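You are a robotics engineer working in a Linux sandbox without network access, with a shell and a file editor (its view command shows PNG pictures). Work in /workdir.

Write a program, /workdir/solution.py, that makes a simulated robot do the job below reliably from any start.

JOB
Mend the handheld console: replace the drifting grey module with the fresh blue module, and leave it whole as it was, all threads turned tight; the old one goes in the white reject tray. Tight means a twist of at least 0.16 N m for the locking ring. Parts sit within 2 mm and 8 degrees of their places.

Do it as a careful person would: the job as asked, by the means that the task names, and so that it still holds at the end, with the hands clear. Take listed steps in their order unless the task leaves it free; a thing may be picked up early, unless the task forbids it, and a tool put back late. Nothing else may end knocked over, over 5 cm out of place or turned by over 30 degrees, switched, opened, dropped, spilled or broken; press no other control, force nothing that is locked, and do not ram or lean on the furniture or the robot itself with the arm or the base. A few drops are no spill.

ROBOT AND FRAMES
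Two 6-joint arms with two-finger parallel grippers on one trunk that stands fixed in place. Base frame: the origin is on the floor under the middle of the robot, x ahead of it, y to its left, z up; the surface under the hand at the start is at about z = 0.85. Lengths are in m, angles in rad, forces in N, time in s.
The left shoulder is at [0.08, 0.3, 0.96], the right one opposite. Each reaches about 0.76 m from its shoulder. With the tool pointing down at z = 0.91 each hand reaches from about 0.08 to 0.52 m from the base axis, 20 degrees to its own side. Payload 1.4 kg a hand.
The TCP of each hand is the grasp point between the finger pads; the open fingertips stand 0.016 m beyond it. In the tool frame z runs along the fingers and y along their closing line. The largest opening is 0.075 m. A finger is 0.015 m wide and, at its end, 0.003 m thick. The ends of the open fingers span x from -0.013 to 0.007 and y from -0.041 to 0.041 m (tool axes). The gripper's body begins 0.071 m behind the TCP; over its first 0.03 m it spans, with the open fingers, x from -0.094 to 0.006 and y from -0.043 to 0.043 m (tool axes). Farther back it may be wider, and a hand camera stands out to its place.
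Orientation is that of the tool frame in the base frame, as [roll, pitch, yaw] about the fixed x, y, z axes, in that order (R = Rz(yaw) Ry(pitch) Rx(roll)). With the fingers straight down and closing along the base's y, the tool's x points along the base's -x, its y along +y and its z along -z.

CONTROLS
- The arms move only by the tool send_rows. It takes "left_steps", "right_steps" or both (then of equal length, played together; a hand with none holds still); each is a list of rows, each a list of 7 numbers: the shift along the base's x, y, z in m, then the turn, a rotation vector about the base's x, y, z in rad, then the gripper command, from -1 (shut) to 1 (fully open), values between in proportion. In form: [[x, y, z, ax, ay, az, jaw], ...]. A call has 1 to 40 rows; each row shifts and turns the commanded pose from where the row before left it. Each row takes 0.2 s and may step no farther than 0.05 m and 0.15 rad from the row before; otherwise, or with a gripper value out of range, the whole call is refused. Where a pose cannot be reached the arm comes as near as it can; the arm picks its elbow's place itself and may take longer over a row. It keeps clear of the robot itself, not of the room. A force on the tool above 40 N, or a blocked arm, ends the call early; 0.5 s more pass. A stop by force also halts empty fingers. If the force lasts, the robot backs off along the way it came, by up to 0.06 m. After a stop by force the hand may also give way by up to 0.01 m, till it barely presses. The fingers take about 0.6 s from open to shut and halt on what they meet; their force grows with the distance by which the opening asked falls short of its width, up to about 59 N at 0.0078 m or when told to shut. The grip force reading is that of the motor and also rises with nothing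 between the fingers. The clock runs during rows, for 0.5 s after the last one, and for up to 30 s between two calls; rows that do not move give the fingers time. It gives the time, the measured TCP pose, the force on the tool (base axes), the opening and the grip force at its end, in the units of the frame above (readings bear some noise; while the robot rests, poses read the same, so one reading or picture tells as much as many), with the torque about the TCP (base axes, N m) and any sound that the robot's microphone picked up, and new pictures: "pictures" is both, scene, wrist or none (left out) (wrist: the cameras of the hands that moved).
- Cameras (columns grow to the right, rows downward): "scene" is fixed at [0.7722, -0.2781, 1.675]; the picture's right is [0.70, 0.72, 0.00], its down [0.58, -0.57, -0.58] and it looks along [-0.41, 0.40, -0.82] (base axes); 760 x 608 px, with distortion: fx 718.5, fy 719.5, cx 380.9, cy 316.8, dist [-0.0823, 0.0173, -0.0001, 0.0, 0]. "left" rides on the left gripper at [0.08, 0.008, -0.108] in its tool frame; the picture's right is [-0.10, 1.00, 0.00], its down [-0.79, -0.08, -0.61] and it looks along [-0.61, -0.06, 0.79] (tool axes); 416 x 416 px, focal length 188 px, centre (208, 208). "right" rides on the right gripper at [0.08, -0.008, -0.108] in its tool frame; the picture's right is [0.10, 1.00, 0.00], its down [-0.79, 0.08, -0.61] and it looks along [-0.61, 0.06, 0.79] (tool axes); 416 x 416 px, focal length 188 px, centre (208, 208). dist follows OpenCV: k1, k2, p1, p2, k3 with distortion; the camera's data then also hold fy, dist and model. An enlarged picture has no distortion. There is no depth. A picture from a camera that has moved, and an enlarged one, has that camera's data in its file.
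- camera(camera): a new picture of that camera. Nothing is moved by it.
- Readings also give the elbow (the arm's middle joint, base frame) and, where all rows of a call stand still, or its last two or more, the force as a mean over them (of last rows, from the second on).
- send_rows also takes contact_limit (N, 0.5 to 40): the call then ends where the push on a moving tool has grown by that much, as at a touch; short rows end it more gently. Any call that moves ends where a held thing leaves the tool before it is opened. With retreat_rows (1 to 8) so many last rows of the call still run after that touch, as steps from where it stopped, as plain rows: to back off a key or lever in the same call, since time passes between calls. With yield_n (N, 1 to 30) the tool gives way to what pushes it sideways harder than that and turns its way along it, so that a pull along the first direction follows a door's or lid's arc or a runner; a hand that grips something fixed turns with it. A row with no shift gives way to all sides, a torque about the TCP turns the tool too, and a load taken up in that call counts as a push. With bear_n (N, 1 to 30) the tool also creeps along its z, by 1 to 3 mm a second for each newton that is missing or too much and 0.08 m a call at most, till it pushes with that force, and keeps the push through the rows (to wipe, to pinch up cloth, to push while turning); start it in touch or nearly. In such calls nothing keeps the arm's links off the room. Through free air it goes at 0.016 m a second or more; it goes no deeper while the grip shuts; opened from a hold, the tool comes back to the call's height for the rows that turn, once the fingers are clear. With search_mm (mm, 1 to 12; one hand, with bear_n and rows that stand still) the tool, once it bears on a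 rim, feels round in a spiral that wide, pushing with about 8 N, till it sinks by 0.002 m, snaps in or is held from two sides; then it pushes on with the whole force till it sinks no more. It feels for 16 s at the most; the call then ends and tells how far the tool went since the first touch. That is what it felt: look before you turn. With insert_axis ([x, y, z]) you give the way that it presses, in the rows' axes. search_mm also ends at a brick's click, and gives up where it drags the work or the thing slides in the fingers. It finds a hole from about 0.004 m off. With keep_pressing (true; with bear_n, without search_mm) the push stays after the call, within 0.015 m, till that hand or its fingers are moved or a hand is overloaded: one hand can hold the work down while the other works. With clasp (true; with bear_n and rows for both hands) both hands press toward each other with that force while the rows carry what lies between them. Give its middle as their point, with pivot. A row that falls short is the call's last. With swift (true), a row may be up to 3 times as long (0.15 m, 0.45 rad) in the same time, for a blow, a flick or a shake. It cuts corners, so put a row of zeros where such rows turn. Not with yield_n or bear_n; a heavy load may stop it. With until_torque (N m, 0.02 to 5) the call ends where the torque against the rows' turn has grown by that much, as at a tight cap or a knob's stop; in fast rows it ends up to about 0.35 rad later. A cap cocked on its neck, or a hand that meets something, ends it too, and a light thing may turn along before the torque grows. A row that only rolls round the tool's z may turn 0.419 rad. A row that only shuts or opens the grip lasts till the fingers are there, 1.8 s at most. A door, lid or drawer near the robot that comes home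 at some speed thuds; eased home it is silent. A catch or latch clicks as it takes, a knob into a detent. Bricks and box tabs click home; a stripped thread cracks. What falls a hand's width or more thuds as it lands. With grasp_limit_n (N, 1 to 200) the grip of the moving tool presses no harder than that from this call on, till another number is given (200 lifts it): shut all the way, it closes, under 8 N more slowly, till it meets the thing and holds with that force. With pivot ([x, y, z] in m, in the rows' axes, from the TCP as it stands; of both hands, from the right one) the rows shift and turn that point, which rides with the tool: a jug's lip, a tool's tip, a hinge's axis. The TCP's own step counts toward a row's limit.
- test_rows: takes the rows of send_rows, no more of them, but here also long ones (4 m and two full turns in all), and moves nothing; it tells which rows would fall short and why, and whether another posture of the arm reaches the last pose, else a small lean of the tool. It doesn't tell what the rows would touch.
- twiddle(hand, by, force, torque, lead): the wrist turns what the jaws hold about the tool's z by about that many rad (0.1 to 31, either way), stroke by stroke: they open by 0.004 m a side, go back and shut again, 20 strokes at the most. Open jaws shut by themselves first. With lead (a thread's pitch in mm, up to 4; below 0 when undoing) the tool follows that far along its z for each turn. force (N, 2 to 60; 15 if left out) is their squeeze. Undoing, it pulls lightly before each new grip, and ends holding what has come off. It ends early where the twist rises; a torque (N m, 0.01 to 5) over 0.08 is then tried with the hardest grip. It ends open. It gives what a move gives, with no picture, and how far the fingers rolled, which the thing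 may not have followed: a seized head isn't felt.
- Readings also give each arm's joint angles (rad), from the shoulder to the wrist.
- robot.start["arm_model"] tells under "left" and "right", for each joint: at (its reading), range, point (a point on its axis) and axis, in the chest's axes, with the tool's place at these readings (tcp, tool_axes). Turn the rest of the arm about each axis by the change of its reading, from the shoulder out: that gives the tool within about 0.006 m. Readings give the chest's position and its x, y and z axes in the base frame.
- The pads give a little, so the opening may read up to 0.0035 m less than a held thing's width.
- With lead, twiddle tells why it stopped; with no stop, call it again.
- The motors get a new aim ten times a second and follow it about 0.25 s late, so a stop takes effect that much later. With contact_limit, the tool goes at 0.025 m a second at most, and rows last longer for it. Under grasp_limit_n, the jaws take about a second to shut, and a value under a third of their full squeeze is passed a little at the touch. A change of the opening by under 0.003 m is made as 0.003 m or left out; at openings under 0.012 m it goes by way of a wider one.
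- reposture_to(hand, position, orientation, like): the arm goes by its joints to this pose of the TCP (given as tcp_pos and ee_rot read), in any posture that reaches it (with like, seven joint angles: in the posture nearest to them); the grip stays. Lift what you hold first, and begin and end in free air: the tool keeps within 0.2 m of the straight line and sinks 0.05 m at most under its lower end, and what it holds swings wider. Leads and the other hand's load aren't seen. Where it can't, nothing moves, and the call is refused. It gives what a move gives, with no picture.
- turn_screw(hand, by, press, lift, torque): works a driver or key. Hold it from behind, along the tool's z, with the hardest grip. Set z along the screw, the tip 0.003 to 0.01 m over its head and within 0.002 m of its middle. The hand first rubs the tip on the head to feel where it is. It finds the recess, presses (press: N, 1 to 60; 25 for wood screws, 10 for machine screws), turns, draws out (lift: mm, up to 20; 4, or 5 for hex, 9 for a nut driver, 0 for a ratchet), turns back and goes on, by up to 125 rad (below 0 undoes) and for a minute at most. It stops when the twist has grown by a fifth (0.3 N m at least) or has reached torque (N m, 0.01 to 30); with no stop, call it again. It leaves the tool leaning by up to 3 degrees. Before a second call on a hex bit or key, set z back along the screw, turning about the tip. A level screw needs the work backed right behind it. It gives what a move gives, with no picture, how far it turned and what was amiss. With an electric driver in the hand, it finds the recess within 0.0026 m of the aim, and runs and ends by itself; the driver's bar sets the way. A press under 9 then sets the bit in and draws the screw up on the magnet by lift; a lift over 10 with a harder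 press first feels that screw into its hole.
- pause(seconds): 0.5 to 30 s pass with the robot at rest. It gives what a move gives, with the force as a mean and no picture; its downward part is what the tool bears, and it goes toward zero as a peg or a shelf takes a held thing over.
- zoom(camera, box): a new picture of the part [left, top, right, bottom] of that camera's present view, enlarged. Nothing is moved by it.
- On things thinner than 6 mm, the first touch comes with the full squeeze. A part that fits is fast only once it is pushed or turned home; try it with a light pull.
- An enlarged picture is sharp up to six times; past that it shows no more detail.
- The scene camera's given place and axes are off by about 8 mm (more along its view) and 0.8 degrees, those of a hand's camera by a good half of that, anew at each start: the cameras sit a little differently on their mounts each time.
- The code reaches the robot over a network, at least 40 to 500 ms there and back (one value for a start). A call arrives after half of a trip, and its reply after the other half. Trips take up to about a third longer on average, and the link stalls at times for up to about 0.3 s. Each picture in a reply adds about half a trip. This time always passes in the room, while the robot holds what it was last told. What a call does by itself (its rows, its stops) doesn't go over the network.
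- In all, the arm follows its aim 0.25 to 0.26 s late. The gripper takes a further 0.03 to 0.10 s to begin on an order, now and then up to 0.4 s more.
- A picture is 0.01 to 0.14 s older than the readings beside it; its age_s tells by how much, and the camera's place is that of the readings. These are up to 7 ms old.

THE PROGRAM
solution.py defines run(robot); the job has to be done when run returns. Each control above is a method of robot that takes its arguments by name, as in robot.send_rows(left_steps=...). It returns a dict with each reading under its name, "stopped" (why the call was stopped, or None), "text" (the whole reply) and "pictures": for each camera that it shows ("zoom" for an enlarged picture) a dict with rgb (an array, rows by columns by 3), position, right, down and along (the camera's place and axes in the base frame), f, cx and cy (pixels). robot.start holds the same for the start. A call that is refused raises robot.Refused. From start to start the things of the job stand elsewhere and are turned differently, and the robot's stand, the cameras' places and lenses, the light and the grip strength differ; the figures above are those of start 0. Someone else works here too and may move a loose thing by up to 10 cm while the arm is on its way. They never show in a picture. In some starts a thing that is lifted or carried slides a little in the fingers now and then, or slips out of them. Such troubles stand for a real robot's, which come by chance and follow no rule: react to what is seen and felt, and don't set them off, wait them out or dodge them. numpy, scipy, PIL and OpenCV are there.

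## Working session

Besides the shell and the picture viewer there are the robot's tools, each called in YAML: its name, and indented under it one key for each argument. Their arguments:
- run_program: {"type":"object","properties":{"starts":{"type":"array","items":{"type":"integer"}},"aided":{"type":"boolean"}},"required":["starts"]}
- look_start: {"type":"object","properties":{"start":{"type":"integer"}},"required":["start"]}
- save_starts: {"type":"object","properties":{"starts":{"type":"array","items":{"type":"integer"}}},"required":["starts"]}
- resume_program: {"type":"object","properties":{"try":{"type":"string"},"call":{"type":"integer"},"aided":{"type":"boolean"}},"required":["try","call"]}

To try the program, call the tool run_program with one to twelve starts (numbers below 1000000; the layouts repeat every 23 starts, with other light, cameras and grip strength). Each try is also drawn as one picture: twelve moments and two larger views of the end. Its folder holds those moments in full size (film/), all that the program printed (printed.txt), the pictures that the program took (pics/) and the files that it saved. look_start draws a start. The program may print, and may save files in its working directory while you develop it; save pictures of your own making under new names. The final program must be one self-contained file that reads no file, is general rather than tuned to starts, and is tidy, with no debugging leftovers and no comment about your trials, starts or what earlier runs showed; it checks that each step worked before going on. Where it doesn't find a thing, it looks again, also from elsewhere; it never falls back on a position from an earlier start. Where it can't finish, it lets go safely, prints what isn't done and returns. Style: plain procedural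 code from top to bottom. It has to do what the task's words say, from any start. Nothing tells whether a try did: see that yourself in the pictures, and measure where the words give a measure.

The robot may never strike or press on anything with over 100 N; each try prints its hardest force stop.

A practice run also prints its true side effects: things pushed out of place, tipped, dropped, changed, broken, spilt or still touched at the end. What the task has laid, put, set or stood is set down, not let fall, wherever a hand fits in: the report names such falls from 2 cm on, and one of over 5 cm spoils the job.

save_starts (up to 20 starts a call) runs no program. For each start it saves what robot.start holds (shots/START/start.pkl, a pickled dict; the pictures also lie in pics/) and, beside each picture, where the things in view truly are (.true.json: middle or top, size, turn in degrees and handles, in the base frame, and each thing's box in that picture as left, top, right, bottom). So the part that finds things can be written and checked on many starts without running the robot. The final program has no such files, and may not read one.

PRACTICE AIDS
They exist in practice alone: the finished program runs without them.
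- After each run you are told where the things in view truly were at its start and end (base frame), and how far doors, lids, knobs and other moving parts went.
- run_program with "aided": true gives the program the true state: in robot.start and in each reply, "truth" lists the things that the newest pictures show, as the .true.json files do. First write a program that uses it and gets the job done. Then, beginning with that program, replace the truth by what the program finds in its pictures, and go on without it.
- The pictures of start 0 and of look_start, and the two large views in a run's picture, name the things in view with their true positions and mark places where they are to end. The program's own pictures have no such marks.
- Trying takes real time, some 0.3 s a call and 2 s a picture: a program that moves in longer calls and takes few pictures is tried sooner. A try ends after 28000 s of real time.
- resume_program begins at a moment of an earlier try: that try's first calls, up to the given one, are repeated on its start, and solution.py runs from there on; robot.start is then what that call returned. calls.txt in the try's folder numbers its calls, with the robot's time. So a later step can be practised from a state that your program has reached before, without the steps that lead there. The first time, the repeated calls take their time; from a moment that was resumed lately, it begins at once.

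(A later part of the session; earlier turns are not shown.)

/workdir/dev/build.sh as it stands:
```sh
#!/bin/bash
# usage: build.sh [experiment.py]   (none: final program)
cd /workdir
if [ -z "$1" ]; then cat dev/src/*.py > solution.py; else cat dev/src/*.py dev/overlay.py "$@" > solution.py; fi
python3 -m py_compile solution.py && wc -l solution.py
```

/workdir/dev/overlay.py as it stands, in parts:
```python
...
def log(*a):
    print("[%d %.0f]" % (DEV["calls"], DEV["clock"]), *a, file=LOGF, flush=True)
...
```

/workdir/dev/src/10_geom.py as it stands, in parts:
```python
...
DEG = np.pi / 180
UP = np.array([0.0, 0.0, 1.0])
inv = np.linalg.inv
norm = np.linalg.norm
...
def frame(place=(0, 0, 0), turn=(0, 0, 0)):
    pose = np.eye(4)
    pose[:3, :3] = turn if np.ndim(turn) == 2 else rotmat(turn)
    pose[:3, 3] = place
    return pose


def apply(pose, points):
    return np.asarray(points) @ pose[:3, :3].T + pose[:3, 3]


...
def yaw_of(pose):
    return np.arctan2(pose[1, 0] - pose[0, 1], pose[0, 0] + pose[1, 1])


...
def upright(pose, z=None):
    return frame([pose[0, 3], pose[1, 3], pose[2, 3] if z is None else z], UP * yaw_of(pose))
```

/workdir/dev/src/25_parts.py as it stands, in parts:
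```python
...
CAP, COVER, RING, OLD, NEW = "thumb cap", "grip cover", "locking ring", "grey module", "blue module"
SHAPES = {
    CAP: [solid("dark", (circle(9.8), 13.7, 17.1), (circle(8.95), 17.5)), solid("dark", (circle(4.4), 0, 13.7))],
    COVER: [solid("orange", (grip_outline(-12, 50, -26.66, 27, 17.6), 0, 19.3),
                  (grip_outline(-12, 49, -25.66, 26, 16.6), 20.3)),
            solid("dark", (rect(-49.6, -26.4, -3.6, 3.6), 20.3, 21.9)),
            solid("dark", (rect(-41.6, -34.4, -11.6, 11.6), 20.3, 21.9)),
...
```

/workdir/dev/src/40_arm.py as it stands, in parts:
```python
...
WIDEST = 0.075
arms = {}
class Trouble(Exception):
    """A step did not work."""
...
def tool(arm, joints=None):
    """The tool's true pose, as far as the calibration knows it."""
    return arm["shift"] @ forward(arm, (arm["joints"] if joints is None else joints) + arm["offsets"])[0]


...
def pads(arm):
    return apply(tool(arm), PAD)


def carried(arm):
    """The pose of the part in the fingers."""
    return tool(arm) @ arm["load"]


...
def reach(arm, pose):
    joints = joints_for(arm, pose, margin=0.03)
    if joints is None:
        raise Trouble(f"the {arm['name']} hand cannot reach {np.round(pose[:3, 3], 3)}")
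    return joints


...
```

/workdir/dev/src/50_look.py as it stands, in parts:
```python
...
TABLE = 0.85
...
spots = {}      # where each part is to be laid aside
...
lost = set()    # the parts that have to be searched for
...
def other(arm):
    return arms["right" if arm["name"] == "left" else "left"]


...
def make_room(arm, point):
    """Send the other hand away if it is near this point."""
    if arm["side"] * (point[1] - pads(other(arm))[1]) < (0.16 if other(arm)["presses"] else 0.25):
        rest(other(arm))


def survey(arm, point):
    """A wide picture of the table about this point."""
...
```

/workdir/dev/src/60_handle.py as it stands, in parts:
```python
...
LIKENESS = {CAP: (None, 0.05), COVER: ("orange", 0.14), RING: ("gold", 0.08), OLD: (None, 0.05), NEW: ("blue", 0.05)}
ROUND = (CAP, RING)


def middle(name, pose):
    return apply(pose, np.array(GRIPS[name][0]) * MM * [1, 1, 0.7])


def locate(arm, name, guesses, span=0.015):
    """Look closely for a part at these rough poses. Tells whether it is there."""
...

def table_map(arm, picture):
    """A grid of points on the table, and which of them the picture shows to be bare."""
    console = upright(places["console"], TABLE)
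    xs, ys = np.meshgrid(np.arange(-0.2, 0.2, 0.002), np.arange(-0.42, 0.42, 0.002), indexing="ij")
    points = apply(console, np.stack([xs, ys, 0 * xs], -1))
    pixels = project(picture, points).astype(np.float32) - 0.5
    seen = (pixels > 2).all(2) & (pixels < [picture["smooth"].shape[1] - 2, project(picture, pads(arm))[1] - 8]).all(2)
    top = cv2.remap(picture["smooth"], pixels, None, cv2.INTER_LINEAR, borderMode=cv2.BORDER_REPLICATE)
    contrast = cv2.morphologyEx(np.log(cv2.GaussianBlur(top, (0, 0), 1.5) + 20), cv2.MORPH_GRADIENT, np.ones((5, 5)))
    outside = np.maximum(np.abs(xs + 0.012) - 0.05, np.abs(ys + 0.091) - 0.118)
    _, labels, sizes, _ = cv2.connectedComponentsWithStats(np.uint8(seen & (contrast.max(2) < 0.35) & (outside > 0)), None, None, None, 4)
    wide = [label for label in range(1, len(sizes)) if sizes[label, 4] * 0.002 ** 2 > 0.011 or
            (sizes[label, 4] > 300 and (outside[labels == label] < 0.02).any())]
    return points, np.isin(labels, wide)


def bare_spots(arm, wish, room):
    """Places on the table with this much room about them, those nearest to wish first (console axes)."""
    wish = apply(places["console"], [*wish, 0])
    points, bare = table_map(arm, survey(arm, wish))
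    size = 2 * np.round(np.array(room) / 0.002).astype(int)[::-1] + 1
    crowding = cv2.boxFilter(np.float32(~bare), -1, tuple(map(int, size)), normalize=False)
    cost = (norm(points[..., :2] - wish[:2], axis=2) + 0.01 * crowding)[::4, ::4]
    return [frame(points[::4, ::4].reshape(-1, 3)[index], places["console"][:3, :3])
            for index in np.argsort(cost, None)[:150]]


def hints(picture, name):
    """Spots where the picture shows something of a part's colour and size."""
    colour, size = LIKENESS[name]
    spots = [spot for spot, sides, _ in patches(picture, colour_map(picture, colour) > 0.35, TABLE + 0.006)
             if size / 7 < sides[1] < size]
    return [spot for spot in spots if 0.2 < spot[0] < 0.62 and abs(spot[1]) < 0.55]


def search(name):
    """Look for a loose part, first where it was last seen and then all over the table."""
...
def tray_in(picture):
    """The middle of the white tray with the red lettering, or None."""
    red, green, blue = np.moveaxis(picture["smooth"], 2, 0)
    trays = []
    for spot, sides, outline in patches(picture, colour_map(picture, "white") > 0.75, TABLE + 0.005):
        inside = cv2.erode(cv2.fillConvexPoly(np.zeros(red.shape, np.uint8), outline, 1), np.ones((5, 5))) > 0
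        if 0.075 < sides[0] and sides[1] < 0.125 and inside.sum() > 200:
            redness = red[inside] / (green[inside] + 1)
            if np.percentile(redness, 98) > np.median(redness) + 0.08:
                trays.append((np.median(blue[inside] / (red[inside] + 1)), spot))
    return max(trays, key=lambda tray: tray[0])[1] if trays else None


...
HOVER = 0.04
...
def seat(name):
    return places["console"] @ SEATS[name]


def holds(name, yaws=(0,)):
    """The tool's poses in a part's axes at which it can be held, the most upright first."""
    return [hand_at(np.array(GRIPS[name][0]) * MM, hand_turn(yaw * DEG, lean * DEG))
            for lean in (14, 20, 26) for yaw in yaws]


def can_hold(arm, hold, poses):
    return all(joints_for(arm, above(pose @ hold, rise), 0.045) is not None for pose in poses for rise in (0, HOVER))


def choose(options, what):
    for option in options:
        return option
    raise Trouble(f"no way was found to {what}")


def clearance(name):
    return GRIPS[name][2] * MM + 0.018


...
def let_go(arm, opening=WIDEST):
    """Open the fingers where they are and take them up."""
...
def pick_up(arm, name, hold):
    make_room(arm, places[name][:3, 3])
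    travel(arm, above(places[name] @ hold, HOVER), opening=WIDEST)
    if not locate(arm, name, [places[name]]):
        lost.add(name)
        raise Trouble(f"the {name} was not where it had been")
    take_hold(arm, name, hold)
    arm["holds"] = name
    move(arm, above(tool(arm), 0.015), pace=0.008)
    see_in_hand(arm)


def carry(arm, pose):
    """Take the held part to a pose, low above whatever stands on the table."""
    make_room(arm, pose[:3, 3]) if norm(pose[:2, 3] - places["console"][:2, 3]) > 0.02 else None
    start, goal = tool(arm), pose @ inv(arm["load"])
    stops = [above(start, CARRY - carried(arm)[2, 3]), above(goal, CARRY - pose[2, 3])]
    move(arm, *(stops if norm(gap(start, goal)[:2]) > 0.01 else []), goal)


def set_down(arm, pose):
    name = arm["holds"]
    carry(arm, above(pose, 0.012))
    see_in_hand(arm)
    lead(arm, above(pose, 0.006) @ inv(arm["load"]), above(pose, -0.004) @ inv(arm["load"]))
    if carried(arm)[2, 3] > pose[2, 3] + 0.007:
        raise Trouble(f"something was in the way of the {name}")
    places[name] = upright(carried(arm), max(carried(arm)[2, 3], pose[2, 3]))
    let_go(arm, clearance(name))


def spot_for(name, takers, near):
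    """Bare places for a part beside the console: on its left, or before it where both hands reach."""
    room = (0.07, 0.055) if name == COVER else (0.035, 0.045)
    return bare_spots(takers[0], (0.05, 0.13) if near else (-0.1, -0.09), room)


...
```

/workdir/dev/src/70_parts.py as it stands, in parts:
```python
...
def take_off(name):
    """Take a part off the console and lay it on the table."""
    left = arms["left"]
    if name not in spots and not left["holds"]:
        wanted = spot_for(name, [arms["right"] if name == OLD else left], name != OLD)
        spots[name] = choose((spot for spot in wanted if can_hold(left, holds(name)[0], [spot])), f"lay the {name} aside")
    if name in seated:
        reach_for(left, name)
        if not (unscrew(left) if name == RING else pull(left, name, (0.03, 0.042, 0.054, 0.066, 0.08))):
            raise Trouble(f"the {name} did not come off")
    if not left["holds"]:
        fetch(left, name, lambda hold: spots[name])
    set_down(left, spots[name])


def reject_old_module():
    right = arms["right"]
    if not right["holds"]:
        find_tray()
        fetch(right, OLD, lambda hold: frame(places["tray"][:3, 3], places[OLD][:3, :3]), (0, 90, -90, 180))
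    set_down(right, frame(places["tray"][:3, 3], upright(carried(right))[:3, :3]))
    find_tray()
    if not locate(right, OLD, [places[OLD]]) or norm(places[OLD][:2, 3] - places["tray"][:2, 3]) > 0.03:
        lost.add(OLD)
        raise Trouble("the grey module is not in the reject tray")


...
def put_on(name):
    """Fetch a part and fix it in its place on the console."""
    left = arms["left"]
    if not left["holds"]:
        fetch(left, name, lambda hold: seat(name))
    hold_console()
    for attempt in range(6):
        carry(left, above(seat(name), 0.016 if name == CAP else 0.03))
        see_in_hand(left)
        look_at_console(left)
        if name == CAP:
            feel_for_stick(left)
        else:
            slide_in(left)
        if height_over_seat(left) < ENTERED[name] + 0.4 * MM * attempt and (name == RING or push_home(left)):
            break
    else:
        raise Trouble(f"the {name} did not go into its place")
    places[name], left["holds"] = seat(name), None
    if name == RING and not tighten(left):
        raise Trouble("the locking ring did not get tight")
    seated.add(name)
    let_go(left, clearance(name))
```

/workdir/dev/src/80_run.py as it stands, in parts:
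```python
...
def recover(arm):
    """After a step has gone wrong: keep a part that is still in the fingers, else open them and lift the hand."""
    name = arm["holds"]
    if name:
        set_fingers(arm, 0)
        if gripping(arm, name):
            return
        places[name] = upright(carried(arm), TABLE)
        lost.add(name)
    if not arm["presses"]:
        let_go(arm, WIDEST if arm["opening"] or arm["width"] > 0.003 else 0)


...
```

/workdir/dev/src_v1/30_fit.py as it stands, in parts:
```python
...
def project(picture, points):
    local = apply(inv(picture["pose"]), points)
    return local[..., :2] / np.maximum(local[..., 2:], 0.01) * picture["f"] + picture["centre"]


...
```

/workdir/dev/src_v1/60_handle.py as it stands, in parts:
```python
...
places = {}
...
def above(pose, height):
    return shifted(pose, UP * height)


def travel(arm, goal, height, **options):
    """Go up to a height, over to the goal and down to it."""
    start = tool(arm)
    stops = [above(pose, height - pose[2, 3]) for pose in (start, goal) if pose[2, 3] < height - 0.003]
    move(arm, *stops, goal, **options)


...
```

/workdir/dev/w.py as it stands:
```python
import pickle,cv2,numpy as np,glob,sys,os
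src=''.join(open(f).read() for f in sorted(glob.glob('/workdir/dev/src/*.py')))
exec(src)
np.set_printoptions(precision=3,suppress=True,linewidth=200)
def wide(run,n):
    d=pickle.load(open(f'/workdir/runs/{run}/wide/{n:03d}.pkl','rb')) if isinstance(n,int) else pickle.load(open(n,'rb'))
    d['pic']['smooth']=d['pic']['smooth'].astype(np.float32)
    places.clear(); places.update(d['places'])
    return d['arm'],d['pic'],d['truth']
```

View /tmp/p.png

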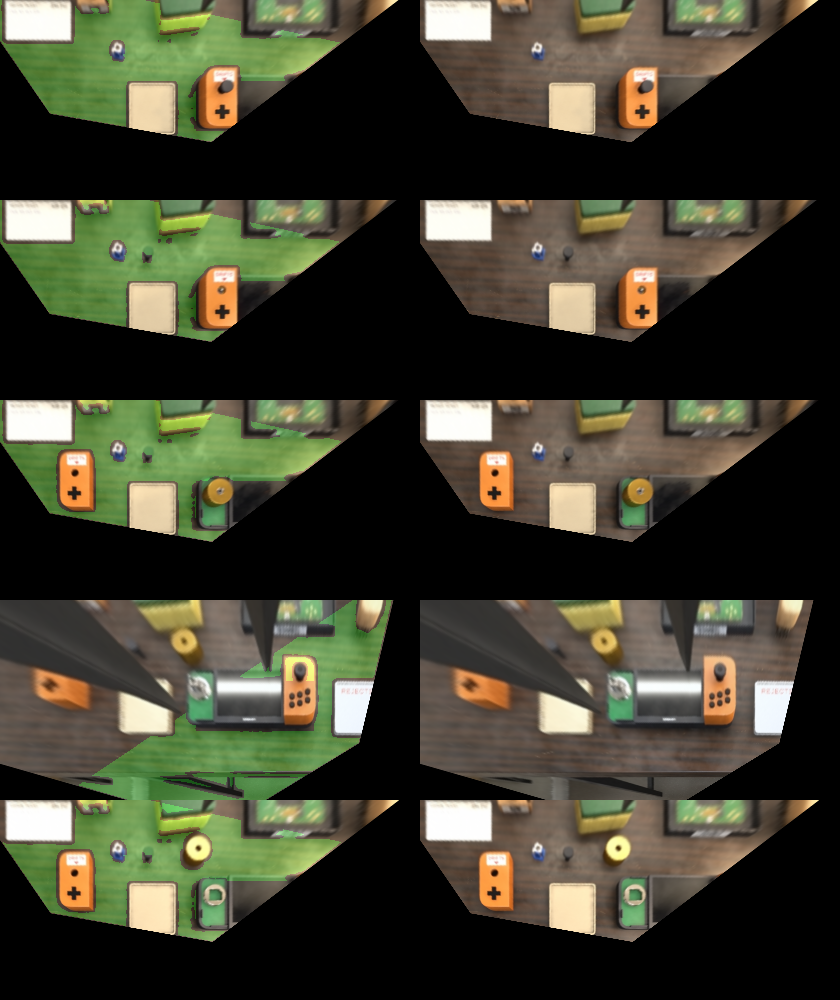

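```bash
cd /workdir && python3 - <<'EOF'
import re
p='dev/src/60_handle.py'; s=open(p).read()
a=s.index('def table_map'); b=s.index('def hints')
s=s[:a]+'''def table_map(arm, picture):
    """A grid of points on the table beside the console, and which of them are seen to be bare."""
    xs, ys = np.meshgrid(np.arange(-0.13, 0.13, GRID), np.arange(-0.25, 0.45, GRID), indexing="ij")
    points = apply(upright(places["console"] @ CONSOLE_MIDDLE, TABLE), np.stack([xs, ys, 0 * xs], -1))
    pixels = project(picture, points).astype(np.float32) - 0.5
    seen = ((pixels > 2) & (pixels < [picture["smooth"].shape[1] - 2, project(picture, pads(arm))[1] - 8])).all(2)
    seen &= (np.abs(xs) > 0.052) | (np.abs(ys) > 0.12)
    for name in set(places) & set(SHAPES) - seated - lost:
        seen &= norm(points - places[name][:3, 3], axis=2) > min(LIKENESS[name][1] / 3, 0.025)
    if not seen.any():
        raise Trouble("no bare table was seen")
    top = np.log(cv2.GaussianBlur(cv2.remap(picture["smooth"], pixels, None, cv2.INTER_LINEAR), (0, 0), 1) + 20)
    change = top - np.median(top[seen], axis=0)
    light = change.mean(2)
    return points, seen & (np.abs(light) < 0.55) & (norm(change - light[..., None], axis=2) < 0.15)


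def bare_spots(arm, name, wish):
    """Poses on the table with room for a part and the fingers, those nearest to wish (console axes) first."""
    wish = apply(places["console"] @ CONSOLE_MIDDLE, [*wish, 0])
    points, bare = table_map(arm, survey(arm, wish))
    size = tuple(int(side / GRID) | 1 for side in ROOM[name][::-1])
    crowding = cv2.boxFilter(np.float32(~bare), -1, size, normalize=False, borderType=cv2.BORDER_CONSTANT)
    crowding += np.prod(size) - cv2.boxFilter(np.float32(bare | True), -1, size, normalize=False, borderType=cv2.BORDER_CONSTANT)
    cost = (norm(points[..., :2] - wish[:2], axis=2) + 0.003 * crowding)[::4, ::4]
    return [frame(points[::4, ::4].reshape(-1, 3)[index], places["console"][:3, :3])
            for index in np.argsort(cost, None)[:100]]


'''+s[b:]
s=s.replace('''ROUND = (CAP, RING)
''','''ROUND = (CAP, RING)
GRID = 0.002
CONSOLE_MIDDLE = frame([-0.012, -0.091, 0])
BEFORE, BESIDE = (-0.09, 0), (0.03, 0.28)   # where parts are best laid, from the console's middle
ROOM = {CAP: (0.06, 0.08), COVER: (0.13, 0.11), RING: (0.07, 0.1), OLD: (0.06, 0.08), NEW: (0.06, 0.08)}
''')
s=s.replace("np.percentile(redness, 98) > np.median(redness) + 0.08","np.percentile(redness, 99.5) > np.median(redness) + 0.05")
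s=s.replace("inside.sum() > 200","inside.sum() > 1000")
a=s.index('def spot_for')
s=s[:a]+'''def hold_for(arm, name, poses):
    """The hold in which this hand can have the part at all of these poses, or None."""
    return next((hold for hold in holds(name) if can_hold(arm, hold, poses)), None)


def ways_to_turn(name, taker, goal, spots):
    """The hand, hold and new pose by which a part can be laid so that the taker can bring it to the goal."""
    for spot in spots:
        for turn in (0, -30, 30, -60, 60, -85, 85):
            pose = frame(spot[:3, 3], UP * (yaw_of(goal) + turn * DEG))
            if hold_for(taker, name, [pose, goal]) is not None:
                yield from ((arm, hold, pose) for arm in (taker, other(taker))
                            for hold in holds(name, (0, 180) if name == COVER else (0, 180, 90, -90))
                            if can_hold(arm, hold, [places[name], pose]))


def move_over(name, taker, goal):
    """Turn a part where it lies, or else lay it before the console, where both hands reach."""
    way = next(ways_to_turn(name, taker, goal, [places[name]]), None)
    arm, hold, pose = way or choose(ways_to_turn(name, taker, goal, bare_spots(taker, name, BEFORE)[::5]),
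                                    f"move the {name}")
    pick_up(arm, name, hold)
    set_down(arm, pose)


def fetch(arm, name, goal):
    """Get a loose part into this hand, in a hold in which it can be brought to the goal."""
    for _ in range(4):
        if name in lost:
            search(name)
            lost.discard(name)
        if name in ROUND:
            places[name] = frame(places[name][:3, 3], goal[:3, :3])
        hold = hold_for(arm, name, [places[name], goal])
        if hold is not None:
            return pick_up(arm, name, hold)
        move_over(name, arm, goal)
    raise Trouble(f"the {name} could not be taken")

'''
s=s.replace("travel(arm, above(places[name] @ hold, HOVER), opening=WIDEST)","travel(arm, above(places[name] @ hold, HOVER), opening=clearance(name))")
s=s.replace('''    make_room(arm, pose[:3, 3]) if norm(pose[:2, 3] - places["console"][:2, 3]) > 0.02 else None
    start, goal = tool(arm), pose @ inv(arm["load"])
''','''    if norm(pose[:2, 3] - places["console"][:2, 3]) > 0.02:
        make_room(arm, pose[:3, 3])
    start, goal = tool(arm), pose @ inv(arm["load"])
''')
s=s.replace('''    let_go(arm, clearance(name))


def hold_for''','''    let_go(arm, clearance(name))
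    if not locate(arm, name, [places[name]]):
        lost.add(name)


def hold_for''')
open(p,'w').write(s)
p='dev/src/70_parts.py'; s=open(p).read()
s=s.replace('''        wanted = spot_for(name, [arms["right"] if name == OLD else left], name != OLD)
        spots[name] = choose((spot for spot in wanted if can_hold(left, holds(name)[0], [spot])), f"lay the {name} aside")
''','''        wanted = bare_spots(left, name, BEFORE if name == OLD else BESIDE)
        spots[name] = choose((spot for spot in wanted if can_hold(left, holds(name)[0], [spot])), f"lay the {name} aside")
''')
s=s.replace("fetch(left, name, lambda hold: spots[name])","fetch(left, name, spots[name])")
s=s.replace('''fetch(right, OLD, lambda hold: frame(places["tray"][:3, 3], places[OLD][:3, :3]), (0, 90, -90, 180))
    set_down(right, frame(places["tray"][:3, 3], upright(carried(right))[:3, :3]))''','''fetch(right, OLD, places["tray"])
    set_down(right, places["tray"])''')
s=s.replace("fetch(left, name, lambda hold: seat(name))","fetch(left, name, seat(name))")
open(p,'w').write(s)
p='dev/src/80_run.py'; s=open(p).read()
s=s.replace('''let_go(arm, WIDEST if arm["opening"] or arm["width"] > 0.003 else 0)''','''let_go(arm, max(arm["opening"], arm["width"] + 0.015))''')
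open(p,'w').write(s)
EOF
cat > /tmp/t.py <<'EOF'
exec(open('/workdir/dev/w.py').read())
ims=[]
for n in (32,49,61,99,146):
    arm,p,t=wide('037_start0',n)
    pts,bare=table_map(arm,p)
    px=project(p,pts).astype(np.float32)-0.5
    top=cv2.remap(p['smooth'],px,None,cv2.INTER_LINEAR)[:,:,::-1].copy()
    t2=top.copy(); t2[bare,1]+=60
    ims.append(np.hstack([top,t2])[::-1,::-1])
cv2.imwrite('/tmp/p.png',cv2.resize(np.clip(np.vstack(ims),0,255).astype(np.uint8),None,fx=1.3,fy=1.3))
EOF
python3 /tmp/t.py
```

```text
(no output)
```

View /tmp/p.png

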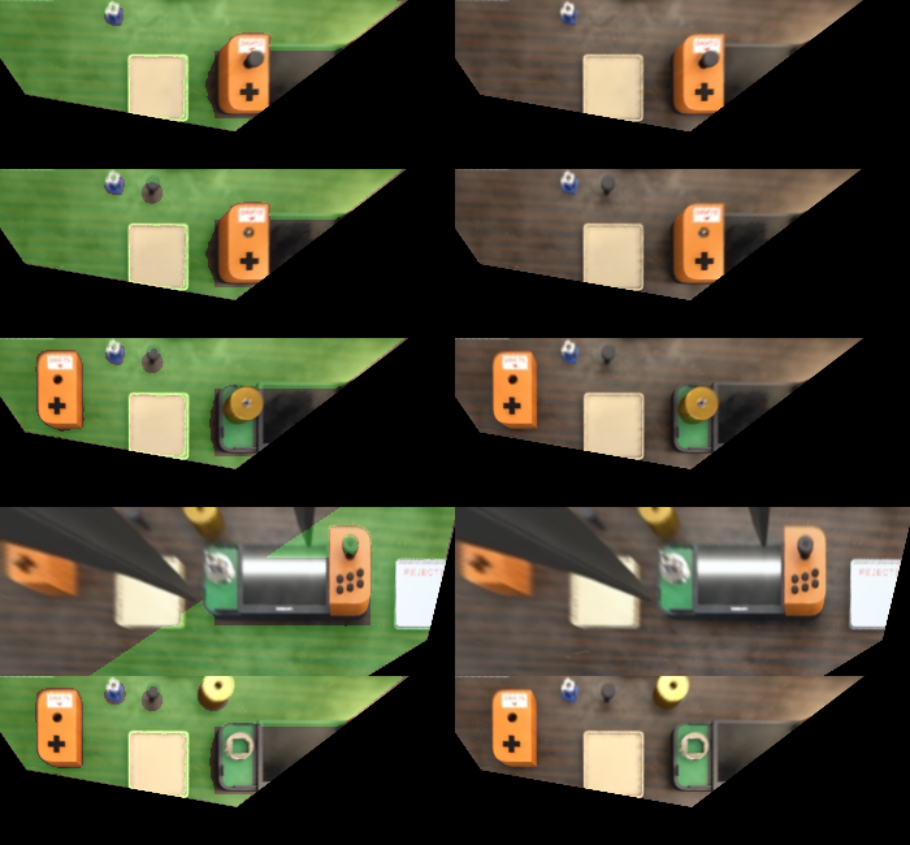

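```bash
cd /workdir && python3 - <<'EOF'
p='dev/src/60_handle.py'; s=open(p).read()
a=s.index('    crowding = cv2.boxFilter(np.float32(~bare)'); b=s.index('    return [frame(points[::4')
s=s[:a]+'''    free = cv2.boxFilter(np.float32(bare), -1, size, normalize=False, borderType=cv2.BORDER_CONSTANT)
    cost = (norm(points[..., :2] - wish[:2], axis=2) - 0.003 * free)[::4, ::4]
'''+s[b:]
open(p,'w').write(s)
EOF
dev/build.sh dev/full.py
```

```text
1438 solution.py
```

run_program:
  starts: [0,13,4]
  aided: true

```text
start 0: the program ran to its end; ended at 505 s after 315 calls; force stops 1, the hardest at 40 N; side effects: handheld cover is still touched; picture: runs/038_start0/film.png
truly, at the start (base frame, m): fresh blue module middle [0.521, 0.292, 0.861], turned 77.0 degrees; console grip cover middle [0.42, 0.111, 0.874], turned -90.0 degrees; console thumb cap middle [0.432, 0.111, 0.887], turned -90.0 degrees; white reject tray top [0.41, -0.185, 0.854], turned -90.0 degrees; spares tray middle [0.41, 0.225, 0.853], turned -90.0 degrees; white reject tray middle [0.41, -0.185, 0.853], turned -90.0 degrees; rubber stamp middle [0.615, 0.335, 0.889], turned -90.0 degrees; board brush middle [0.595, -0.2, 0.867], turned -10.0 degrees; repair ticket middle [0.587, 0.45, 0.85], turned -90.0 degrees; sponge middle [0.6, 0.17, 0.866]; handheld console middle [0.42, 0.02, 0.873], turned -90.0 degrees; ink pad middle [0.7, 0.445, 0.858], turned -90.0 degrees; flux-stained main board middle [0.613, -0.05, 0.854], turned -90.0 degrees; scrap tray middle [0.72, 0.25, 0.867], turned -90.0 degrees; worn joystick module middle [0.723, 0.272, 0.863], turned -90.0 degrees; new joystick module middle [0.696, 0.16, 0.863], turned -90.0 degrees
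truly, at the end (base frame, m): fresh blue module middle [0.416, 0.113, 0.875], turned -73.0 degrees; locking ring middle [0.416, 0.114, 0.872], turned -100.0 degrees; console grip cover middle [0.366, 0.317, 0.954], turned -90.0 degrees; console thumb cap middle [0.451, 0.313, 0.859], turned -90.0 degrees; drifting grey module middle [0.41, -0.185, 0.865], turned -90.0 degrees; white reject tray top [0.41, -0.185, 0.854], turned -90.0 degrees; spares tray middle [0.41, 0.225, 0.853], turned -90.0 degrees; white reject tray middle [0.41, -0.185, 0.853], turned -90.0 degrees; rubber stamp middle [0.615, 0.335, 0.889], turned -90.0 degrees; board brush middle [0.595, -0.2, 0.867], turned -10.0 degrees; repair ticket middle [0.587, 0.45, 0.85], turned -90.0 degrees; sponge middle [0.6, 0.17, 0.866]; handheld console middle [0.432, 0.024, 0.873], turned -73.0 degrees; ink pad middle [0.7, 0.445, 0.858], turned -90.0 degrees; flux-stained main board middle [0.613, -0.05, 0.854], turned -90.0 degrees; worn joystick module middle [0.723, 0.272, 0.863], turned -90.0 degrees
Stopped because the console was not where it had been. Not done: put on the grip cover; put on the thumb cap
clock 504 calls 315 cpu 25 ['stopped in row 7 (right hand): the force on the tool passed its limit at 40 N (the readings are from after the stop); the commanded pose is now the measured one@186', 'the console was not where it had been@286', 'the console was not where it had been@291', 'the console was not where it had been@296', 'the console was not where it had been@301', 'the console was not where it had been@306', 'the console was not where it had been@311']

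start 13: the program ran to its end; ended at 640 s after 338 calls; force stops 0; side effects: none; picture: runs/038_start13/film.png
truly, at the start (base frame, m): fresh blue module middle [0.379, 0.277, 0.861], turned 89.0 degrees; console grip cover middle [0.47, 0.161, 0.874], turned -90.0 degrees; console thumb cap middle [0.482, 0.161, 0.887], turned -90.0 degrees; white reject tray top [0.46, -0.135, 0.854], turned -90.0 degrees; spares tray middle [0.46, 0.275, 0.853], turned -90.0 degrees; white reject tray middle [0.46, -0.135, 0.853], turned -90.0 degrees; handheld console middle [0.47, 0.07, 0.873], turned -90.0 degrees; sponge middle [0.65, 0.22, 0.866]; rubber stamp middle [0.665, 0.385, 0.889], turned -90.0 degrees; board brush middle [0.645, -0.15, 0.867], turned -10.0 degrees; repair ticket middle [0.637, 0.5, 0.85], turned -90.0 degrees; new joystick module middle [0.746, 0.21, 0.863], turned -90.0 degrees; new joystick module middle [0.746, 0.172, 0.863], turned -90.0 degrees; scrap tray middle [0.77, 0.3, 0.867], turned -90.0 degrees; new joystick module middle [0.746, 0.134, 0.863], turned -90.0 degrees; ink pad middle [0.75, 0.495, 0.858], turned -90.0 degrees
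truly, at the end (base frame, m): fresh blue module middle [0.48, 0.163, 0.875], turned -83.0 degrees; locking ring middle [0.479, 0.164, 0.872], turned -34.0 degrees; console grip cover middle [0.467, 0.163, 0.874], turned -83.0 degrees; console thumb cap middle [0.479, 0.164, 0.887], turned -94.0 degrees; drifting grey module middle [0.46, -0.136, 0.865], turned -90.0 degrees; white reject tray top [0.46, -0.135, 0.854], turned -90.0 degrees; spares tray middle [0.46, 0.275, 0.853], turned -90.0 degrees; white reject tray middle [0.46, -0.135, 0.853], turned -90.0 degrees; handheld console middle [0.479, 0.072, 0.873], turned -83.0 degrees; sponge middle [0.65, 0.22, 0.866]; rubber stamp middle [0.665, 0.385, 0.889], turned -90.0 degrees; board brush middle [0.645, -0.15, 0.867], turned -10.0 degrees; repair ticket middle [0.637, 0.5, 0.85], turned -90.0 degrees; new joystick module middle [0.746, 0.21, 0.863], turned -90.0 degrees; scrap tray middle [0.77, 0.3, 0.867], turned -90.0 degrees; new joystick module middle [0.746, 0.172, 0.863], turned -90.0 degrees
clock 640 calls 338 cpu 20 []

start 4: the program ran to its end; ended at 125 s after 81 calls; force stops 1, the hardest at 40 N; side effects: none; picture: runs/038_start4/film.png
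truly, at the start (base frame, m): fresh blue module middle [0.559, 0.213, 0.861], turned 93.0 degrees; console grip cover middle [0.47, 0.211, 0.874], turned -90.0 degrees; console thumb cap middle [0.482, 0.211, 0.887], turned -90.0 degrees; white reject tray top [0.46, -0.085, 0.854], turned -90.0 degrees; spares tray middle [0.46, 0.325, 0.853], turned -90.0 degrees; handheld console middle [0.47, 0.12, 0.873], turned -90.0 degrees; white reject tray middle [0.46, -0.085, 0.853], turned -90.0 degrees; sponge middle [0.65, 0.27, 0.866]; rubber stamp middle [0.665, 0.435, 0.889], turned -90.0 degrees; board brush middle [0.645, -0.1, 0.867], turned -10.0 degrees; repair ticket middle [0.637, 0.55, 0.85], turned -90.0 degrees; new joystick module middle [0.746, 0.26, 0.863], turned -90.0 degrees; new joystick module middle [0.746, 0.222, 0.863], turned -90.0 degrees; flux-stained main board middle [0.663, 0.05, 0.854], turned -90.0 degrees; new joystick module middle [0.746, 0.184, 0.863], turned -90.0 degrees; scrap tray middle [0.77, 0.35, 0.867], turned -90.0 degrees
truly, at the end (base frame, m): fresh blue module middle [0.559, 0.213, 0.861], turned 93.0 degrees; console grip cover middle [0.469, 0.209, 0.874], turned -90.0 degrees; console thumb cap middle [0.481, 0.209, 0.887], turned -90.0 degrees; white reject tray top [0.46, -0.085, 0.854], turned -90.0 degrees; spares tray middle [0.46, 0.325, 0.853], turned -90.0 degrees; handheld console middle [0.47, 0.118, 0.873], turned -90.0 degrees; sponge middle [0.65, 0.27, 0.866]; rubber stamp middle [0.665, 0.435, 0.889], turned -90.0 degrees; repair ticket middle [0.637, 0.55, 0.85], turned -90.0 degrees; new joystick module middle [0.746, 0.26, 0.863], turned -90.0 degrees; new joystick module middle [0.746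, 0.222, 0.863], turned -90.0 degrees; flux-stained main board middle [0.663, 0.05, 0.854], turned -90.0 degrees; new joystick module middle [0.746, 0.184, 0.863], turned -90.0 degrees; scrap tray middle [0.77, 0.35, 0.867], turned -90.0 degrees; worn joystick module middle [0.773, 0.333, 0.863], turned -50.0 degrees; white reject tray middle [0.46, -0.085, 0.853], turned -90.0 degrees
truly, parts that move: tweezers leg turns from 0 (shut) to 4 (open) degrees: -0 at the start, -0 to -0 on the way, -0 at the end
Stopped because stopped in row 8 (right hand): the force on the tool passed its limit at 40 N (the readings are from after the stop); the commanded pose is now the measured one. Not done: take off the thumb cap; take off the grip cover; take off the locking ring; take off the grey module; put the grey module in the reject tray; put on the blue module; put on the locking ring; put on the grip cover; put on the thumb cap
Traceback (most recent call last):
  File "solution.py", line 1432, in run
    _run(spy)
    ~~~~^^^^^
  File "solution.py", line 1303, in run
    rest(arm)
    ~~~~^^^^^
  File "solution.py", line 1363, in outer
    out = inner(*a, **k)
  File "solution.py", line 685, in rest
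    travel(arm, pose)
    ~~~~~~^^^^^^^^^^^
  File "solution.py", line 1363, in outer
    out = inner(*a, **k)
  File "solution.py", line 669, in travel
    steer(arm, goals + [reach(arm, goal)], 0.025, **options)
    ~~~~~^^^^^^^^^^^^^^^^^^^^^^^^^^^^^^^^^^^^^^^^^^^^^^^^^^^
  File "solution.py", line 556, in steer
    play(arm, path + [last], opening)
    ~~~~^^^^^^^^^^^^^^^^^^^^^^^^^^^^^
  File "solution.py", line 512, in play
    raise Trouble(reply["stopped"] or f"a pose was out of the {arm['name']} hand's reach")
<run_path>.Trouble: a pose was out of the right hand's reach

clock 125 calls 81 cpu 24 ['the console was not seen well enough@30', 'the console was not where it had been@66', 'the console was not where it had been@71', 'the console was not where it had been@76', 'stopped in row 8 (right hand): the force on the tool passed its limit at 40 N (the readings are from after the stop); the commanded pose is now the measured one@79', "a pose was out of the right hand's reach@81"]
```

```bash
cd /workdir && cat > dev/lg.sh <<'EOF'
#!/bin/bash
# lg.sh RUN FROM TO [pattern] [width]
awk -v a=$2 -v b=$3 '{n=substr($1,2)+0; if (n>=a && n<=b) print}' /workdir/runs/$1/log.txt | grep -vE " (carry|let_go|rest|wide_view|overview|fetch|recover) " | grep -E "${4:-.}" | sed -e 's/console grip //g; s/console thumb //g; s/handheld //g; s/worn joystick module \[[^;]*;\?//g; s/new joystick module \[[^;]*;\?//g; s/new thumb cap \[[^;]*;\?//g; s/drifting //g; s/fresh //g;s/  */ /g' | cut -c1-${5:-200}
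EOF
chmod +x dev/lg.sh; dev/lg.sh 038_start0 170 200; echo ...; dev/lg.sh 038_start0 200 290 "" 150 | grep -v -E "move|travel"
```

```text
[170 296] move l pads [428.1 113.4 893.4] w 17.7 F -0.3 err (-1.5 1.2 0.1 | 0.0 -0.0 -0.0)
[171 302] slide_in h 1.8 rel (-1.8 -0.1 1.8 | -0.1 0.4 -0.0)
[172 305] >> None heard: snap
[173 308] push_home True h 0.5
[175 311] ==== STEP 7 put on the locking ring | blue module [434, 109, 901] y-90.0 t1(old); cover [437, 384, 860] y-90.0 t0(old); cap [451, 313, 859] y-90.0 t0(old); console [421, 21, 873] y-90.0 t0(o
[176 313] travel l pads [492.8 227.4 906.8] w 64.8 F -1.5 err (0.6 -0.3 4.3 | 0.1 -0.2 0.0)
[177 313] rec#43 lockingring q=0.83 (492.5 227.4 850.4 | 0.0 0.3 -1.5) d(0.3 -0.3 0.4 | 0.0 0.3 -1.7)
[177 313] locate locking ring True (492.5 227.4 850.4 | 0.0 0.0 -1.5) | locking ring [498, 225, 858] y-33.0 t0
[178 316] move l pads [493.5 228. 862.2] w 64.8 F 0.6 err (1.0 0.6 -0.6 | -0.0 0.0 0.1)
[179 317] take_hold l pads [494.7 226.9 861.9] w 44.3 F -0.1
[180 319] move l pads [493.7 227.3 874.3] w 44.3 F -0.8 err (-1.0 0.4 -2.6 | -0.0 0.0 -0.0)
[181 319] fit#44 lockingring q=0.74 (492.3 227.0 862.5 | -0.1 -0.7 -2.2) d(-1.5 -0.2 0.7 | -0.1 -0.4 -0.7)
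[181 319] see_in_hand True l pads [493.7 227.3 874.3] w 44.3 F -0.8 part (492.3 227.0 862.5 | -0.1 -0.7 -2.2) hold (1.6 0.3 11.8 | 0.1 -13.6 0.7) | locking ring [498, 225, 871] y-33.0 t0
[181 319] hold_console r pads [415.2 -6.3 867.7] w 0.0 F 22.0
[182 322] move l pads [428.1 114.6 905.7] w 44.3 F -1.1 err (-1.2 0.2 -0.0 | 0.0 0.2 -0.2)
[183 322] fit#45 lockingring q=0.80 (426.4 114.4 894.0 | 0.8 0.7 0.1) d(-0.1 0.1 0.1 | 0.8 0.5 0.1)
[183 322] see_in_hand True l pads [428.1 114.6 905.7] w 44.3 F -1.1 part (426.4 114.4 894.0 | 0.8 0.7 0.1) hold (1.6 0.4 11.7 | -0.7 -14.0 0.9) | locking ring [432, 113, 902] y-31.0 t1
[184 322] fit#46 shape15 q=1.00 (427.3 113.9 863.8 | 0.1 0.1 0.4) d(-0.5 -0.2 -0.2 | 0.1 0.1 0.2)
[184 322] look_at_console (427.3 113.9 863.8 | 0.0 0.0 0.4) cover [437, 384, 860] y-90.0 t0; cap [451, 313, 859] y-90.0 t0; console [421, 21, 873] y-90.0 t0
[185 324] move l pads [426.1 113.9 886.2] w 44.3 F -0.6 err (-0.2 -0.4 -1.1 | 0.1 -0.0 0.1)
[186 326] >> stopped in row 7 (right hand): the force on the tool passed its limit at 40 N (the readings are from after the stop); the commanded pose is now the measured one stops so far: 1, the harde
[186 326] !! TROUBLE in slide_in : stopped in row 7 (right hand): the force on the tool passed its limit at 40 N (the readings are from after the stop); the commanded pose is now the measured one | bl
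[187 327] >> None stops so far: 1, the hardest at 40 N
[188 328] >> None stops so far: 1, the hardest at 40 N
[189 330] >> None stops so far: 1, the hardest at 40 N
[190 331] >> None stops so far: 1, the hardest at 40 N
[190 331] travel r pads [420.3 -3.3 922.2] w 0.0 F -1.0 err (-0.8 -1.2 -0.6 | 0.1 0.3 0.1)
[191 331] fit#47 RIGHT_GRIP q=0.96 (427.6 -67.3 863.9 | 0.5 -0.3 0.5) d(-0.9 0.7 0.1 | 0.5 -0.3 0.1)
[191 331] look_at_console (427.3 113.9 863.8 | 0.0 0.0 0.4) cover [437, 384, 860] y-90.0 t0; cap [451, 313, 859] y-90.0 t0; console [420, 21, 873] y-90.0 t0
[192 333] >> None stops so far: 1, the hardest at 40 N
[192 333] move r pads [422.7 -0.9 895.1] w 0.0 F 0.9 err (1.6 1.2 2.3 | 0.2 0.0 0.1)
[193 335] >> None stops so far: 1, the hardest at 40 N
[194 337] >> None stops so far: 1, the hardest at 40 N
[194 337] hold_console r pads [415.6 -6. 868. ] w 0.0 F 22.6
[195 338] >> None stops so far: 1, the hardest at 40 N
[195 338] move l pads [428.4 115.9 906.5] w 44.3 F -1.8 err (-0.5 1.6 1.0 | 0.2 0.1 -0.1)
[196 338] fit#48 lockingring q=0.84 (426.7 115.6 894.8 | 0.1 0.9 0.1) d(-0.1 -0.0 -0.1 | -0.0 0.8 -0.2)
[196 338] see_in_hand True l pads [428.4 115.9 906.5] w 44.3 F -1.8 part (426.7 115.6 894.8 | 0.1 0.9 0.1) hold (1.5 0.4 11.8 | -0.7 -14.9 1.0) | locking ring [433, 114, 903] y-31.0 t1
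[197 338] fit#49 shape15 q=0.99 (426.4 114.0 863.4 | 0.1 0.1 0.7) d(-0.8 0.0 -0.4 | 0.1 0.1 0.2)
[197 338] look_at_console (426.4 114.0 863.4 | 0.0 0.0 0.7) cover [437, 384, 860] y-90.0 t0; cap [451, 313, 859] y-90.0 t0; console [420, 21, 873] y-90.0 t0
[198 341] >> None stops so far: 1, the hardest at 40 N
[198 341] move l pads [425.5 113.8 886.2] w 44.3 F -0.2 err (0.2 -0.5 -0.8 | -0.2 0.3 0.1)
[199 347] >> None stops so far: 1, the hardest at 40 N
[199 347] slide_in h 2.0 rel (0.0 0.2 2.0 | 0.3 -0.3 -0.3)
[200 348] >> None stops so far: 1, the hardest at 40 N
...
[200 348] >> None stops so far: 1, the hardest at 40 N
[201 350] >> None stops so far: 1, the hardest at 40 N
[201 350] swing 35 twist -0.12 F -0.6
[202 352] >> None stops so far: 1, the hardest at 40 N
[202 352] new_grip l pads [424.8 113. 875.4] w 44.0 F 0.1
[203 353] >> None stops so far: 1, the hardest at 40 N
[203 353] swing 27 twist 0.11 F -0.4
[204 354] >> None stops so far: 1, the hardest at 40 N
[204 354] swing 19 twist 0.12 F 1.2
[205 356] >> None stops so far: 1, the hardest at 40 N
[205 356] swing 10 twist 0.14 F 0.1
[206 357] >> None stops so far: 1, the hardest at 40 N
[206 357] swing 2 twist 0.06 F 2.1
[207 358] >> None stops so far: 1, the hardest at 40 N
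[207 358] swing -6 twist 0.06 F 1.8
[208 360] >> None stops so far: 1, the hardest at 40 N
[208 360] swing -14 twist 0.06 F 0.7
[209 361] >> None stops so far: 1, the hardest at 40 N
[209 361] swing -22 twist 0.11 F -0.1
[210 362] >> None stops so far: 1, the hardest at 40 N
[210 362] swing -30 twist 0.12 F 0.7
[211 363] >> None stops so far: 1, the hardest at 40 N
[211 363] swing -39 twist 0.10 F -0.8
[212 365] >> None stops so far: 1, the hardest at 40 N
[212 365] swing -47 twist 0.08 F 1.1
[213 366] >> None stops so far: 1, the hardest at 40 N
[213 366] swing -55 twist 0.09 F 0.9
[214 367] >> None stops so far: 1, the hardest at 40 N
[215 371] >> None stops so far: 1, the hardest at 40 N
[215 371] swing 35 twist -1.08 F 2.9
[216 372] >> None stops so far: 1, the hardest at 40 N
[216 372] new_grip l pads [409.4 115.8 874. ] w 43.7 F 1.2
[217 374] >> None stops so far: 1, the hardest at 40 N
[217 374] swing 27 twist 0.29 F 1.1
[218 375] >> None stops so far: 1, the hardest at 40 N
[218 375] swing 19 twist 0.07 F 1.9
[219 376] >> None stops so far: 1, the hardest at 40 N
[219 376] swing 10 twist 0.09 F 0.4
[220 378] >> None stops so far: 1, the hardest at 40 N
[220 378] swing 2 twist 0.10 F -0.5
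[221 379] >> None stops so far: 1, the hardest at 40 N
[221 379] swing -6 twist 0.06 F 1.5
[222 380] >> None stops so far: 1, the hardest at 40 N
[222 380] swing -14 twist 0.05 F 1.7
[223 381] >> None stops so far: 1, the hardest at 40 N
[223 381] swing -22 twist 0.01 F -0.1
[224 382] >> None stops so far: 1, the hardest at 40 N
[224 382] swing -30 twist 0.06 F -0.6
[225 384] >> None stops so far: 1, the hardest at 40 N
[225 384] swing -39 twist 0.02 F 2.0
[226 385] >> None stops so far: 1, the hardest at 40 N
[226 385] swing -47 twist 0.04 F 1.6
[227 386] >> None stops so far: 1, the hardest at 40 N
[227 386] swing -55 twist 0.04 F 1.0
[228 388] >> None stops so far: 1, the hardest at 40 N
[229 391] >> None stops so far: 1, the hardest at 40 N
[229 391] swing 35 twist -0.04 F -0.4
[230 393] >> None stops so far: 1, the hardest at 40 N
[230 393] new_grip l pads [419.2 119.8 872.9] w 43.7 F -0.2
[231 394] >> None stops so far: 1, the hardest at 40 N
[231 394] swing 27 twist 0.08 F 1.0
[232 395] >> None stops so far: 1, the hardest at 40 N
[232 395] swing 19 twist 0.04 F 0.8
[233 397] >> None stops so far: 1, the hardest at 40 N
[233 397] swing 10 twist 0.06 F -0.3
[234 398] >> None stops so far: 1, the hardest at 40 N
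[234 398] swing 2 twist 0.05 F -1.7
[235 399] >> None stops so far: 1, the hardest at 40 N
[235 399] swing -6 twist 0.11 F 0.4
[236 400] >> None stops so far: 1, the hardest at 40 N
[236 400] swing -14 twist 0.12 F 0.1
[237 402] >> None stops so far: 1, the hardest at 40 N
[237 402] swing -22 twist 0.09 F -0.2
[238 403] >> None stops so far: 1, the hardest at 40 N
[238 403] swing -30 twist 0.10 F -1.2
[239 404] >> None stops so far: 1, the hardest at 40 N
[239 404] swing -39 twist 0.09 F -1.0
[240 405] >> None stops so far: 1, the hardest at 40 N
[240 405] swing -47 twist 0.12 F 1.0
[241 407] >> None stops so far: 1, the hardest at 40 N
[241 407] swing -55 twist 0.07 F 0.8
[242 408] >> None stops so far: 1, the hardest at 40 N
[243 411] >> None stops so far: 1, the hardest at 40 N
[243 411] swing 35 twist -0.09 F 0.8
[244 413] >> None stops so far: 1, the hardest at 40 N
[244 413] new_grip l pads [422.5 118.8 875.7] w 43.7 F 2.1
[245 414] >> None stops so far: 1, the hardest at 40 N
[245 414] swing 27 twist 0.09 F 2.4
[246 416] >> None stops so far: 1, the hardest at 40 N
[246 416] swing 19 twist 0.07 F 1.1
[247 417] >> None stops so far: 1, the hardest at 40 N
[247 417] swing 10 twist 0.11 F 1.5
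[248 418] >> None stops so far: 1, the hardest at 40 N
[248 418] swing 2 twist 0.07 F 1.2
[249 419] >> None stops so far: 1, the hardest at 40 N
[249 419] swing -6 twist 0.10 F 0.0
[250 421] >> None stops so far: 1, the hardest at 40 N
[250 421] swing -14 twist 0.11 F 0.6
[251 422] >> None stops so far: 1, the hardest at 40 N
[251 422] swing -22 twist 0.07 F 3.0
[252 423] >> None stops so far: 1, the hardest at 40 N
[252 423] swing -30 twist 0.11 F 0.9
[253 424] >> None stops so far: 1, the hardest at 40 N
[253 424] swing -39 twist 0.09 F 1.6
[254 426] >> None stops so far: 1, the hardest at 40 N
[254 426] swing -47 twist 0.09 F 0.0
[255 427] >> None stops so far: 1, the hardest at 40 N
[255 427] swing -55 twist 0.11 F 0.6
[256 428] >> None stops so far: 1, the hardest at 40 N
[257 432] >> None stops so far: 1, the hardest at 40 N
[257 432] swing 35 twist -0.05 F 0.5
[258 433] >> None stops so far: 1, the hardest at 40 N
[258 433] new_grip l pads [424.3 118.5 876. ] w 43.7 F 0.9
[259 434] >> None stops so far: 1, the hardest at 40 N
[259 434] swing 27 twist 0.06 F 0.1
[260 436] >> None stops so far: 1, the hardest at 40 N
[260 436] swing 19 twist 0.08 F 1.3
[261 437] >> None stops so far: 1, the hardest at 40 N
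[261 437] swing 10 twist 0.07 F 0.4
[262 438] >> None stops so far: 1, the hardest at 40 N
[262 438] swing 2 twist 0.12 F 0.4
[263 440] >> None stops so far: 1, the hardest at 40 N
[263 440] swing -6 twist 0.03 F 0.7
[264 441] >> None stops so far: 1, the hardest at 40 N
[264 441] swing -14 twist 0.08 F 1.0
[265 442] >> None stops so far: 1, the hardest at 40 N
[265 442] swing -22 twist 0.09 F -0.8
[266 443] >> None stops so far: 1, the hardest at 40 N
[266 443] swing -30 twist 0.10 F -1.1
[267 445] >> None stops so far: 1, the hardest at 40 N
[267 445] swing -39 twist 0.12 F 1.0
[268 446] >> None stops so far: 1, the hardest at 40 N
[268 446] swing -47 twist 0.22 F 1.3
[269 447] >> None stops so far: 1, the hardest at 40 N
[269 447] swing -55 twist 0.29 F 1.9
[270 448] >> None stops so far: 1, the hardest at 40 N
[271 452] >> None stops so far: 1, the hardest at 40 N
[271 452] swing 35 twist -1.03 F 0.9
[272 454] >> None stops so far: 1, the hardest at 40 N
[272 454] new_grip l pads [408.5 115.1 873.4] w 44.6 F 2.5
[273 455] >> None stops so far: 1, the hardest at 40 N
[273 455] swing 27 twist 0.28 F 0.9
[274 456] >> None stops so far: 1, the hardest at 40 N
[274 456] swing 19 twist 0.34 F 1.2
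[274 456] tighten ['left'] True
[275 457] >> None stops so far: 1, the hardest at 40 N
[276 459] >> None stops so far: 1, the hardest at 40 N
[276 459] ==== STEP 8 put on the grip cover | blue module [432, 111, 875] y-90.0 t0(old); cover [437, 384, 860] y-90.0 t0(old); cap [451, 313, 859] y-
[277 463] >> None stops so far: 1, the hardest at 40 N
[278 463] rec#50 gripcover q=1.00 (442.4 388.5 848.9 | 0.9 0.2 0.3) d(-0.1 0.9 -0.0 | 0.9 0.2 0.2)
[278 463] locate grip cover True (442.4 388.5 848.9 | 0.0 0.0 0.3) | cover [437, 384, 860] y-90.0 t0
[279 465] >> None stops so far: 1, the hardest at 40 N
[280 466] >> None stops so far: 1, the hardest at 40 N
[280 466] take_hold l pads [430.9 387.9 862.4] w 53.0 F 0.3
[281 467] >> None stops so far: 1, the hardest at 40 N
[282 467] fit#51 gripcover q=1.00 (440.5 386.2 861.3 | 1.3 0.5 0.1) d(-0.5 -0.2 0.4 | 1.1 0.2 -0.1)
[282 467] see_in_hand True l pads [429.1 386.3 874.9] w 53.0 F -0.1 part (440.5 386.2 861.3 | 1.3 0.5 0.1) hold (-11.5 0.4 13.5 | -1.1 -14.2 0.4) | co
[282 467] hold_console r pads [415.6 -6. 868. ] w 0.0 F 22.6
[283 472] >> None stops so far: 1, the hardest at 40 N
[284 472] fit#52 gripcover q=0.94 (424.6 115.5 894.0 | 0.2 0.1 0.8) d(-0.1 0.0 0.0 | 0.2 0.1 0.1)
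[284 472] see_in_hand True l pads [413.2 115.8 907.5] w 53.0 F 0.9 part (424.6 115.5 894.0 | 0.2 0.1 0.8) hold (-11.4 0.4 13.5 | -1.3 -14.3 0.3) | cov
[285 472] fit#53 shape9 q=0.00 (426.3 114.0 863.4 | -0.0 -0.0 0.7) d(-0.1 -0.0 -0.0 | -0.0 -0.0 0.0)
[285 472] rec#54 shape9 q=0.37 (412.5 107.3 863.6 | 0.0 0.0 6.6) d(-13.9 -6.7 0.1 | 0.0 0.0 14.0)
[286 472] wide_view
[286 472] rec#55 shape9 q=0.32 (420.8 112.4 863.4 | -0.0 0.0 10.6) d(-5.7 -1.6 0.0 | -0.0 0.0 39.9)
[286 472] !! TROUBLE in look_at_console : the console was not where it had been | blue module [418, 113, 875] y-73.0 t0; cover [418, 113, 905] y-90.0 
[287 474] >> None stops so far: 1, the hardest at 40 N
[287 474] hold_console r pads [415.6 -6. 868. ] w 0.0 F 22.6
[288 476] >> None stops so far: 1, the hardest at 40 N
[289 476] fit#56 gripcover q=0.95 (425.0 114.4 893.9 | 0.3 0.0 0.3) d(-0.0 0.0 0.0 | 0.0 0.0 0.0)
[289 476] see_in_hand True l pads [413.6 114.7 907.4] w 53.0 F -2.2 part (425.0 114.4 893.9 | 0.3 0.0 0.3) hold (-11.4 0.4 13.5 | -1.3 -14.3 0.3) | co
[290 476] fit#57 shape9 q=0.02 (427.0 113.9 863.5 | 0.0 0.0 0.7) d(0.6 -0.1 0.0 | 0.0 0.0 -0.0)
[290 476] rec#58 shape9 q=0.37 (412.1 106.6 863.5 | 0.0 0.0 6.8) d(-14.3 -7.4 0.0 | 0.0 0.0 14.1)
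```

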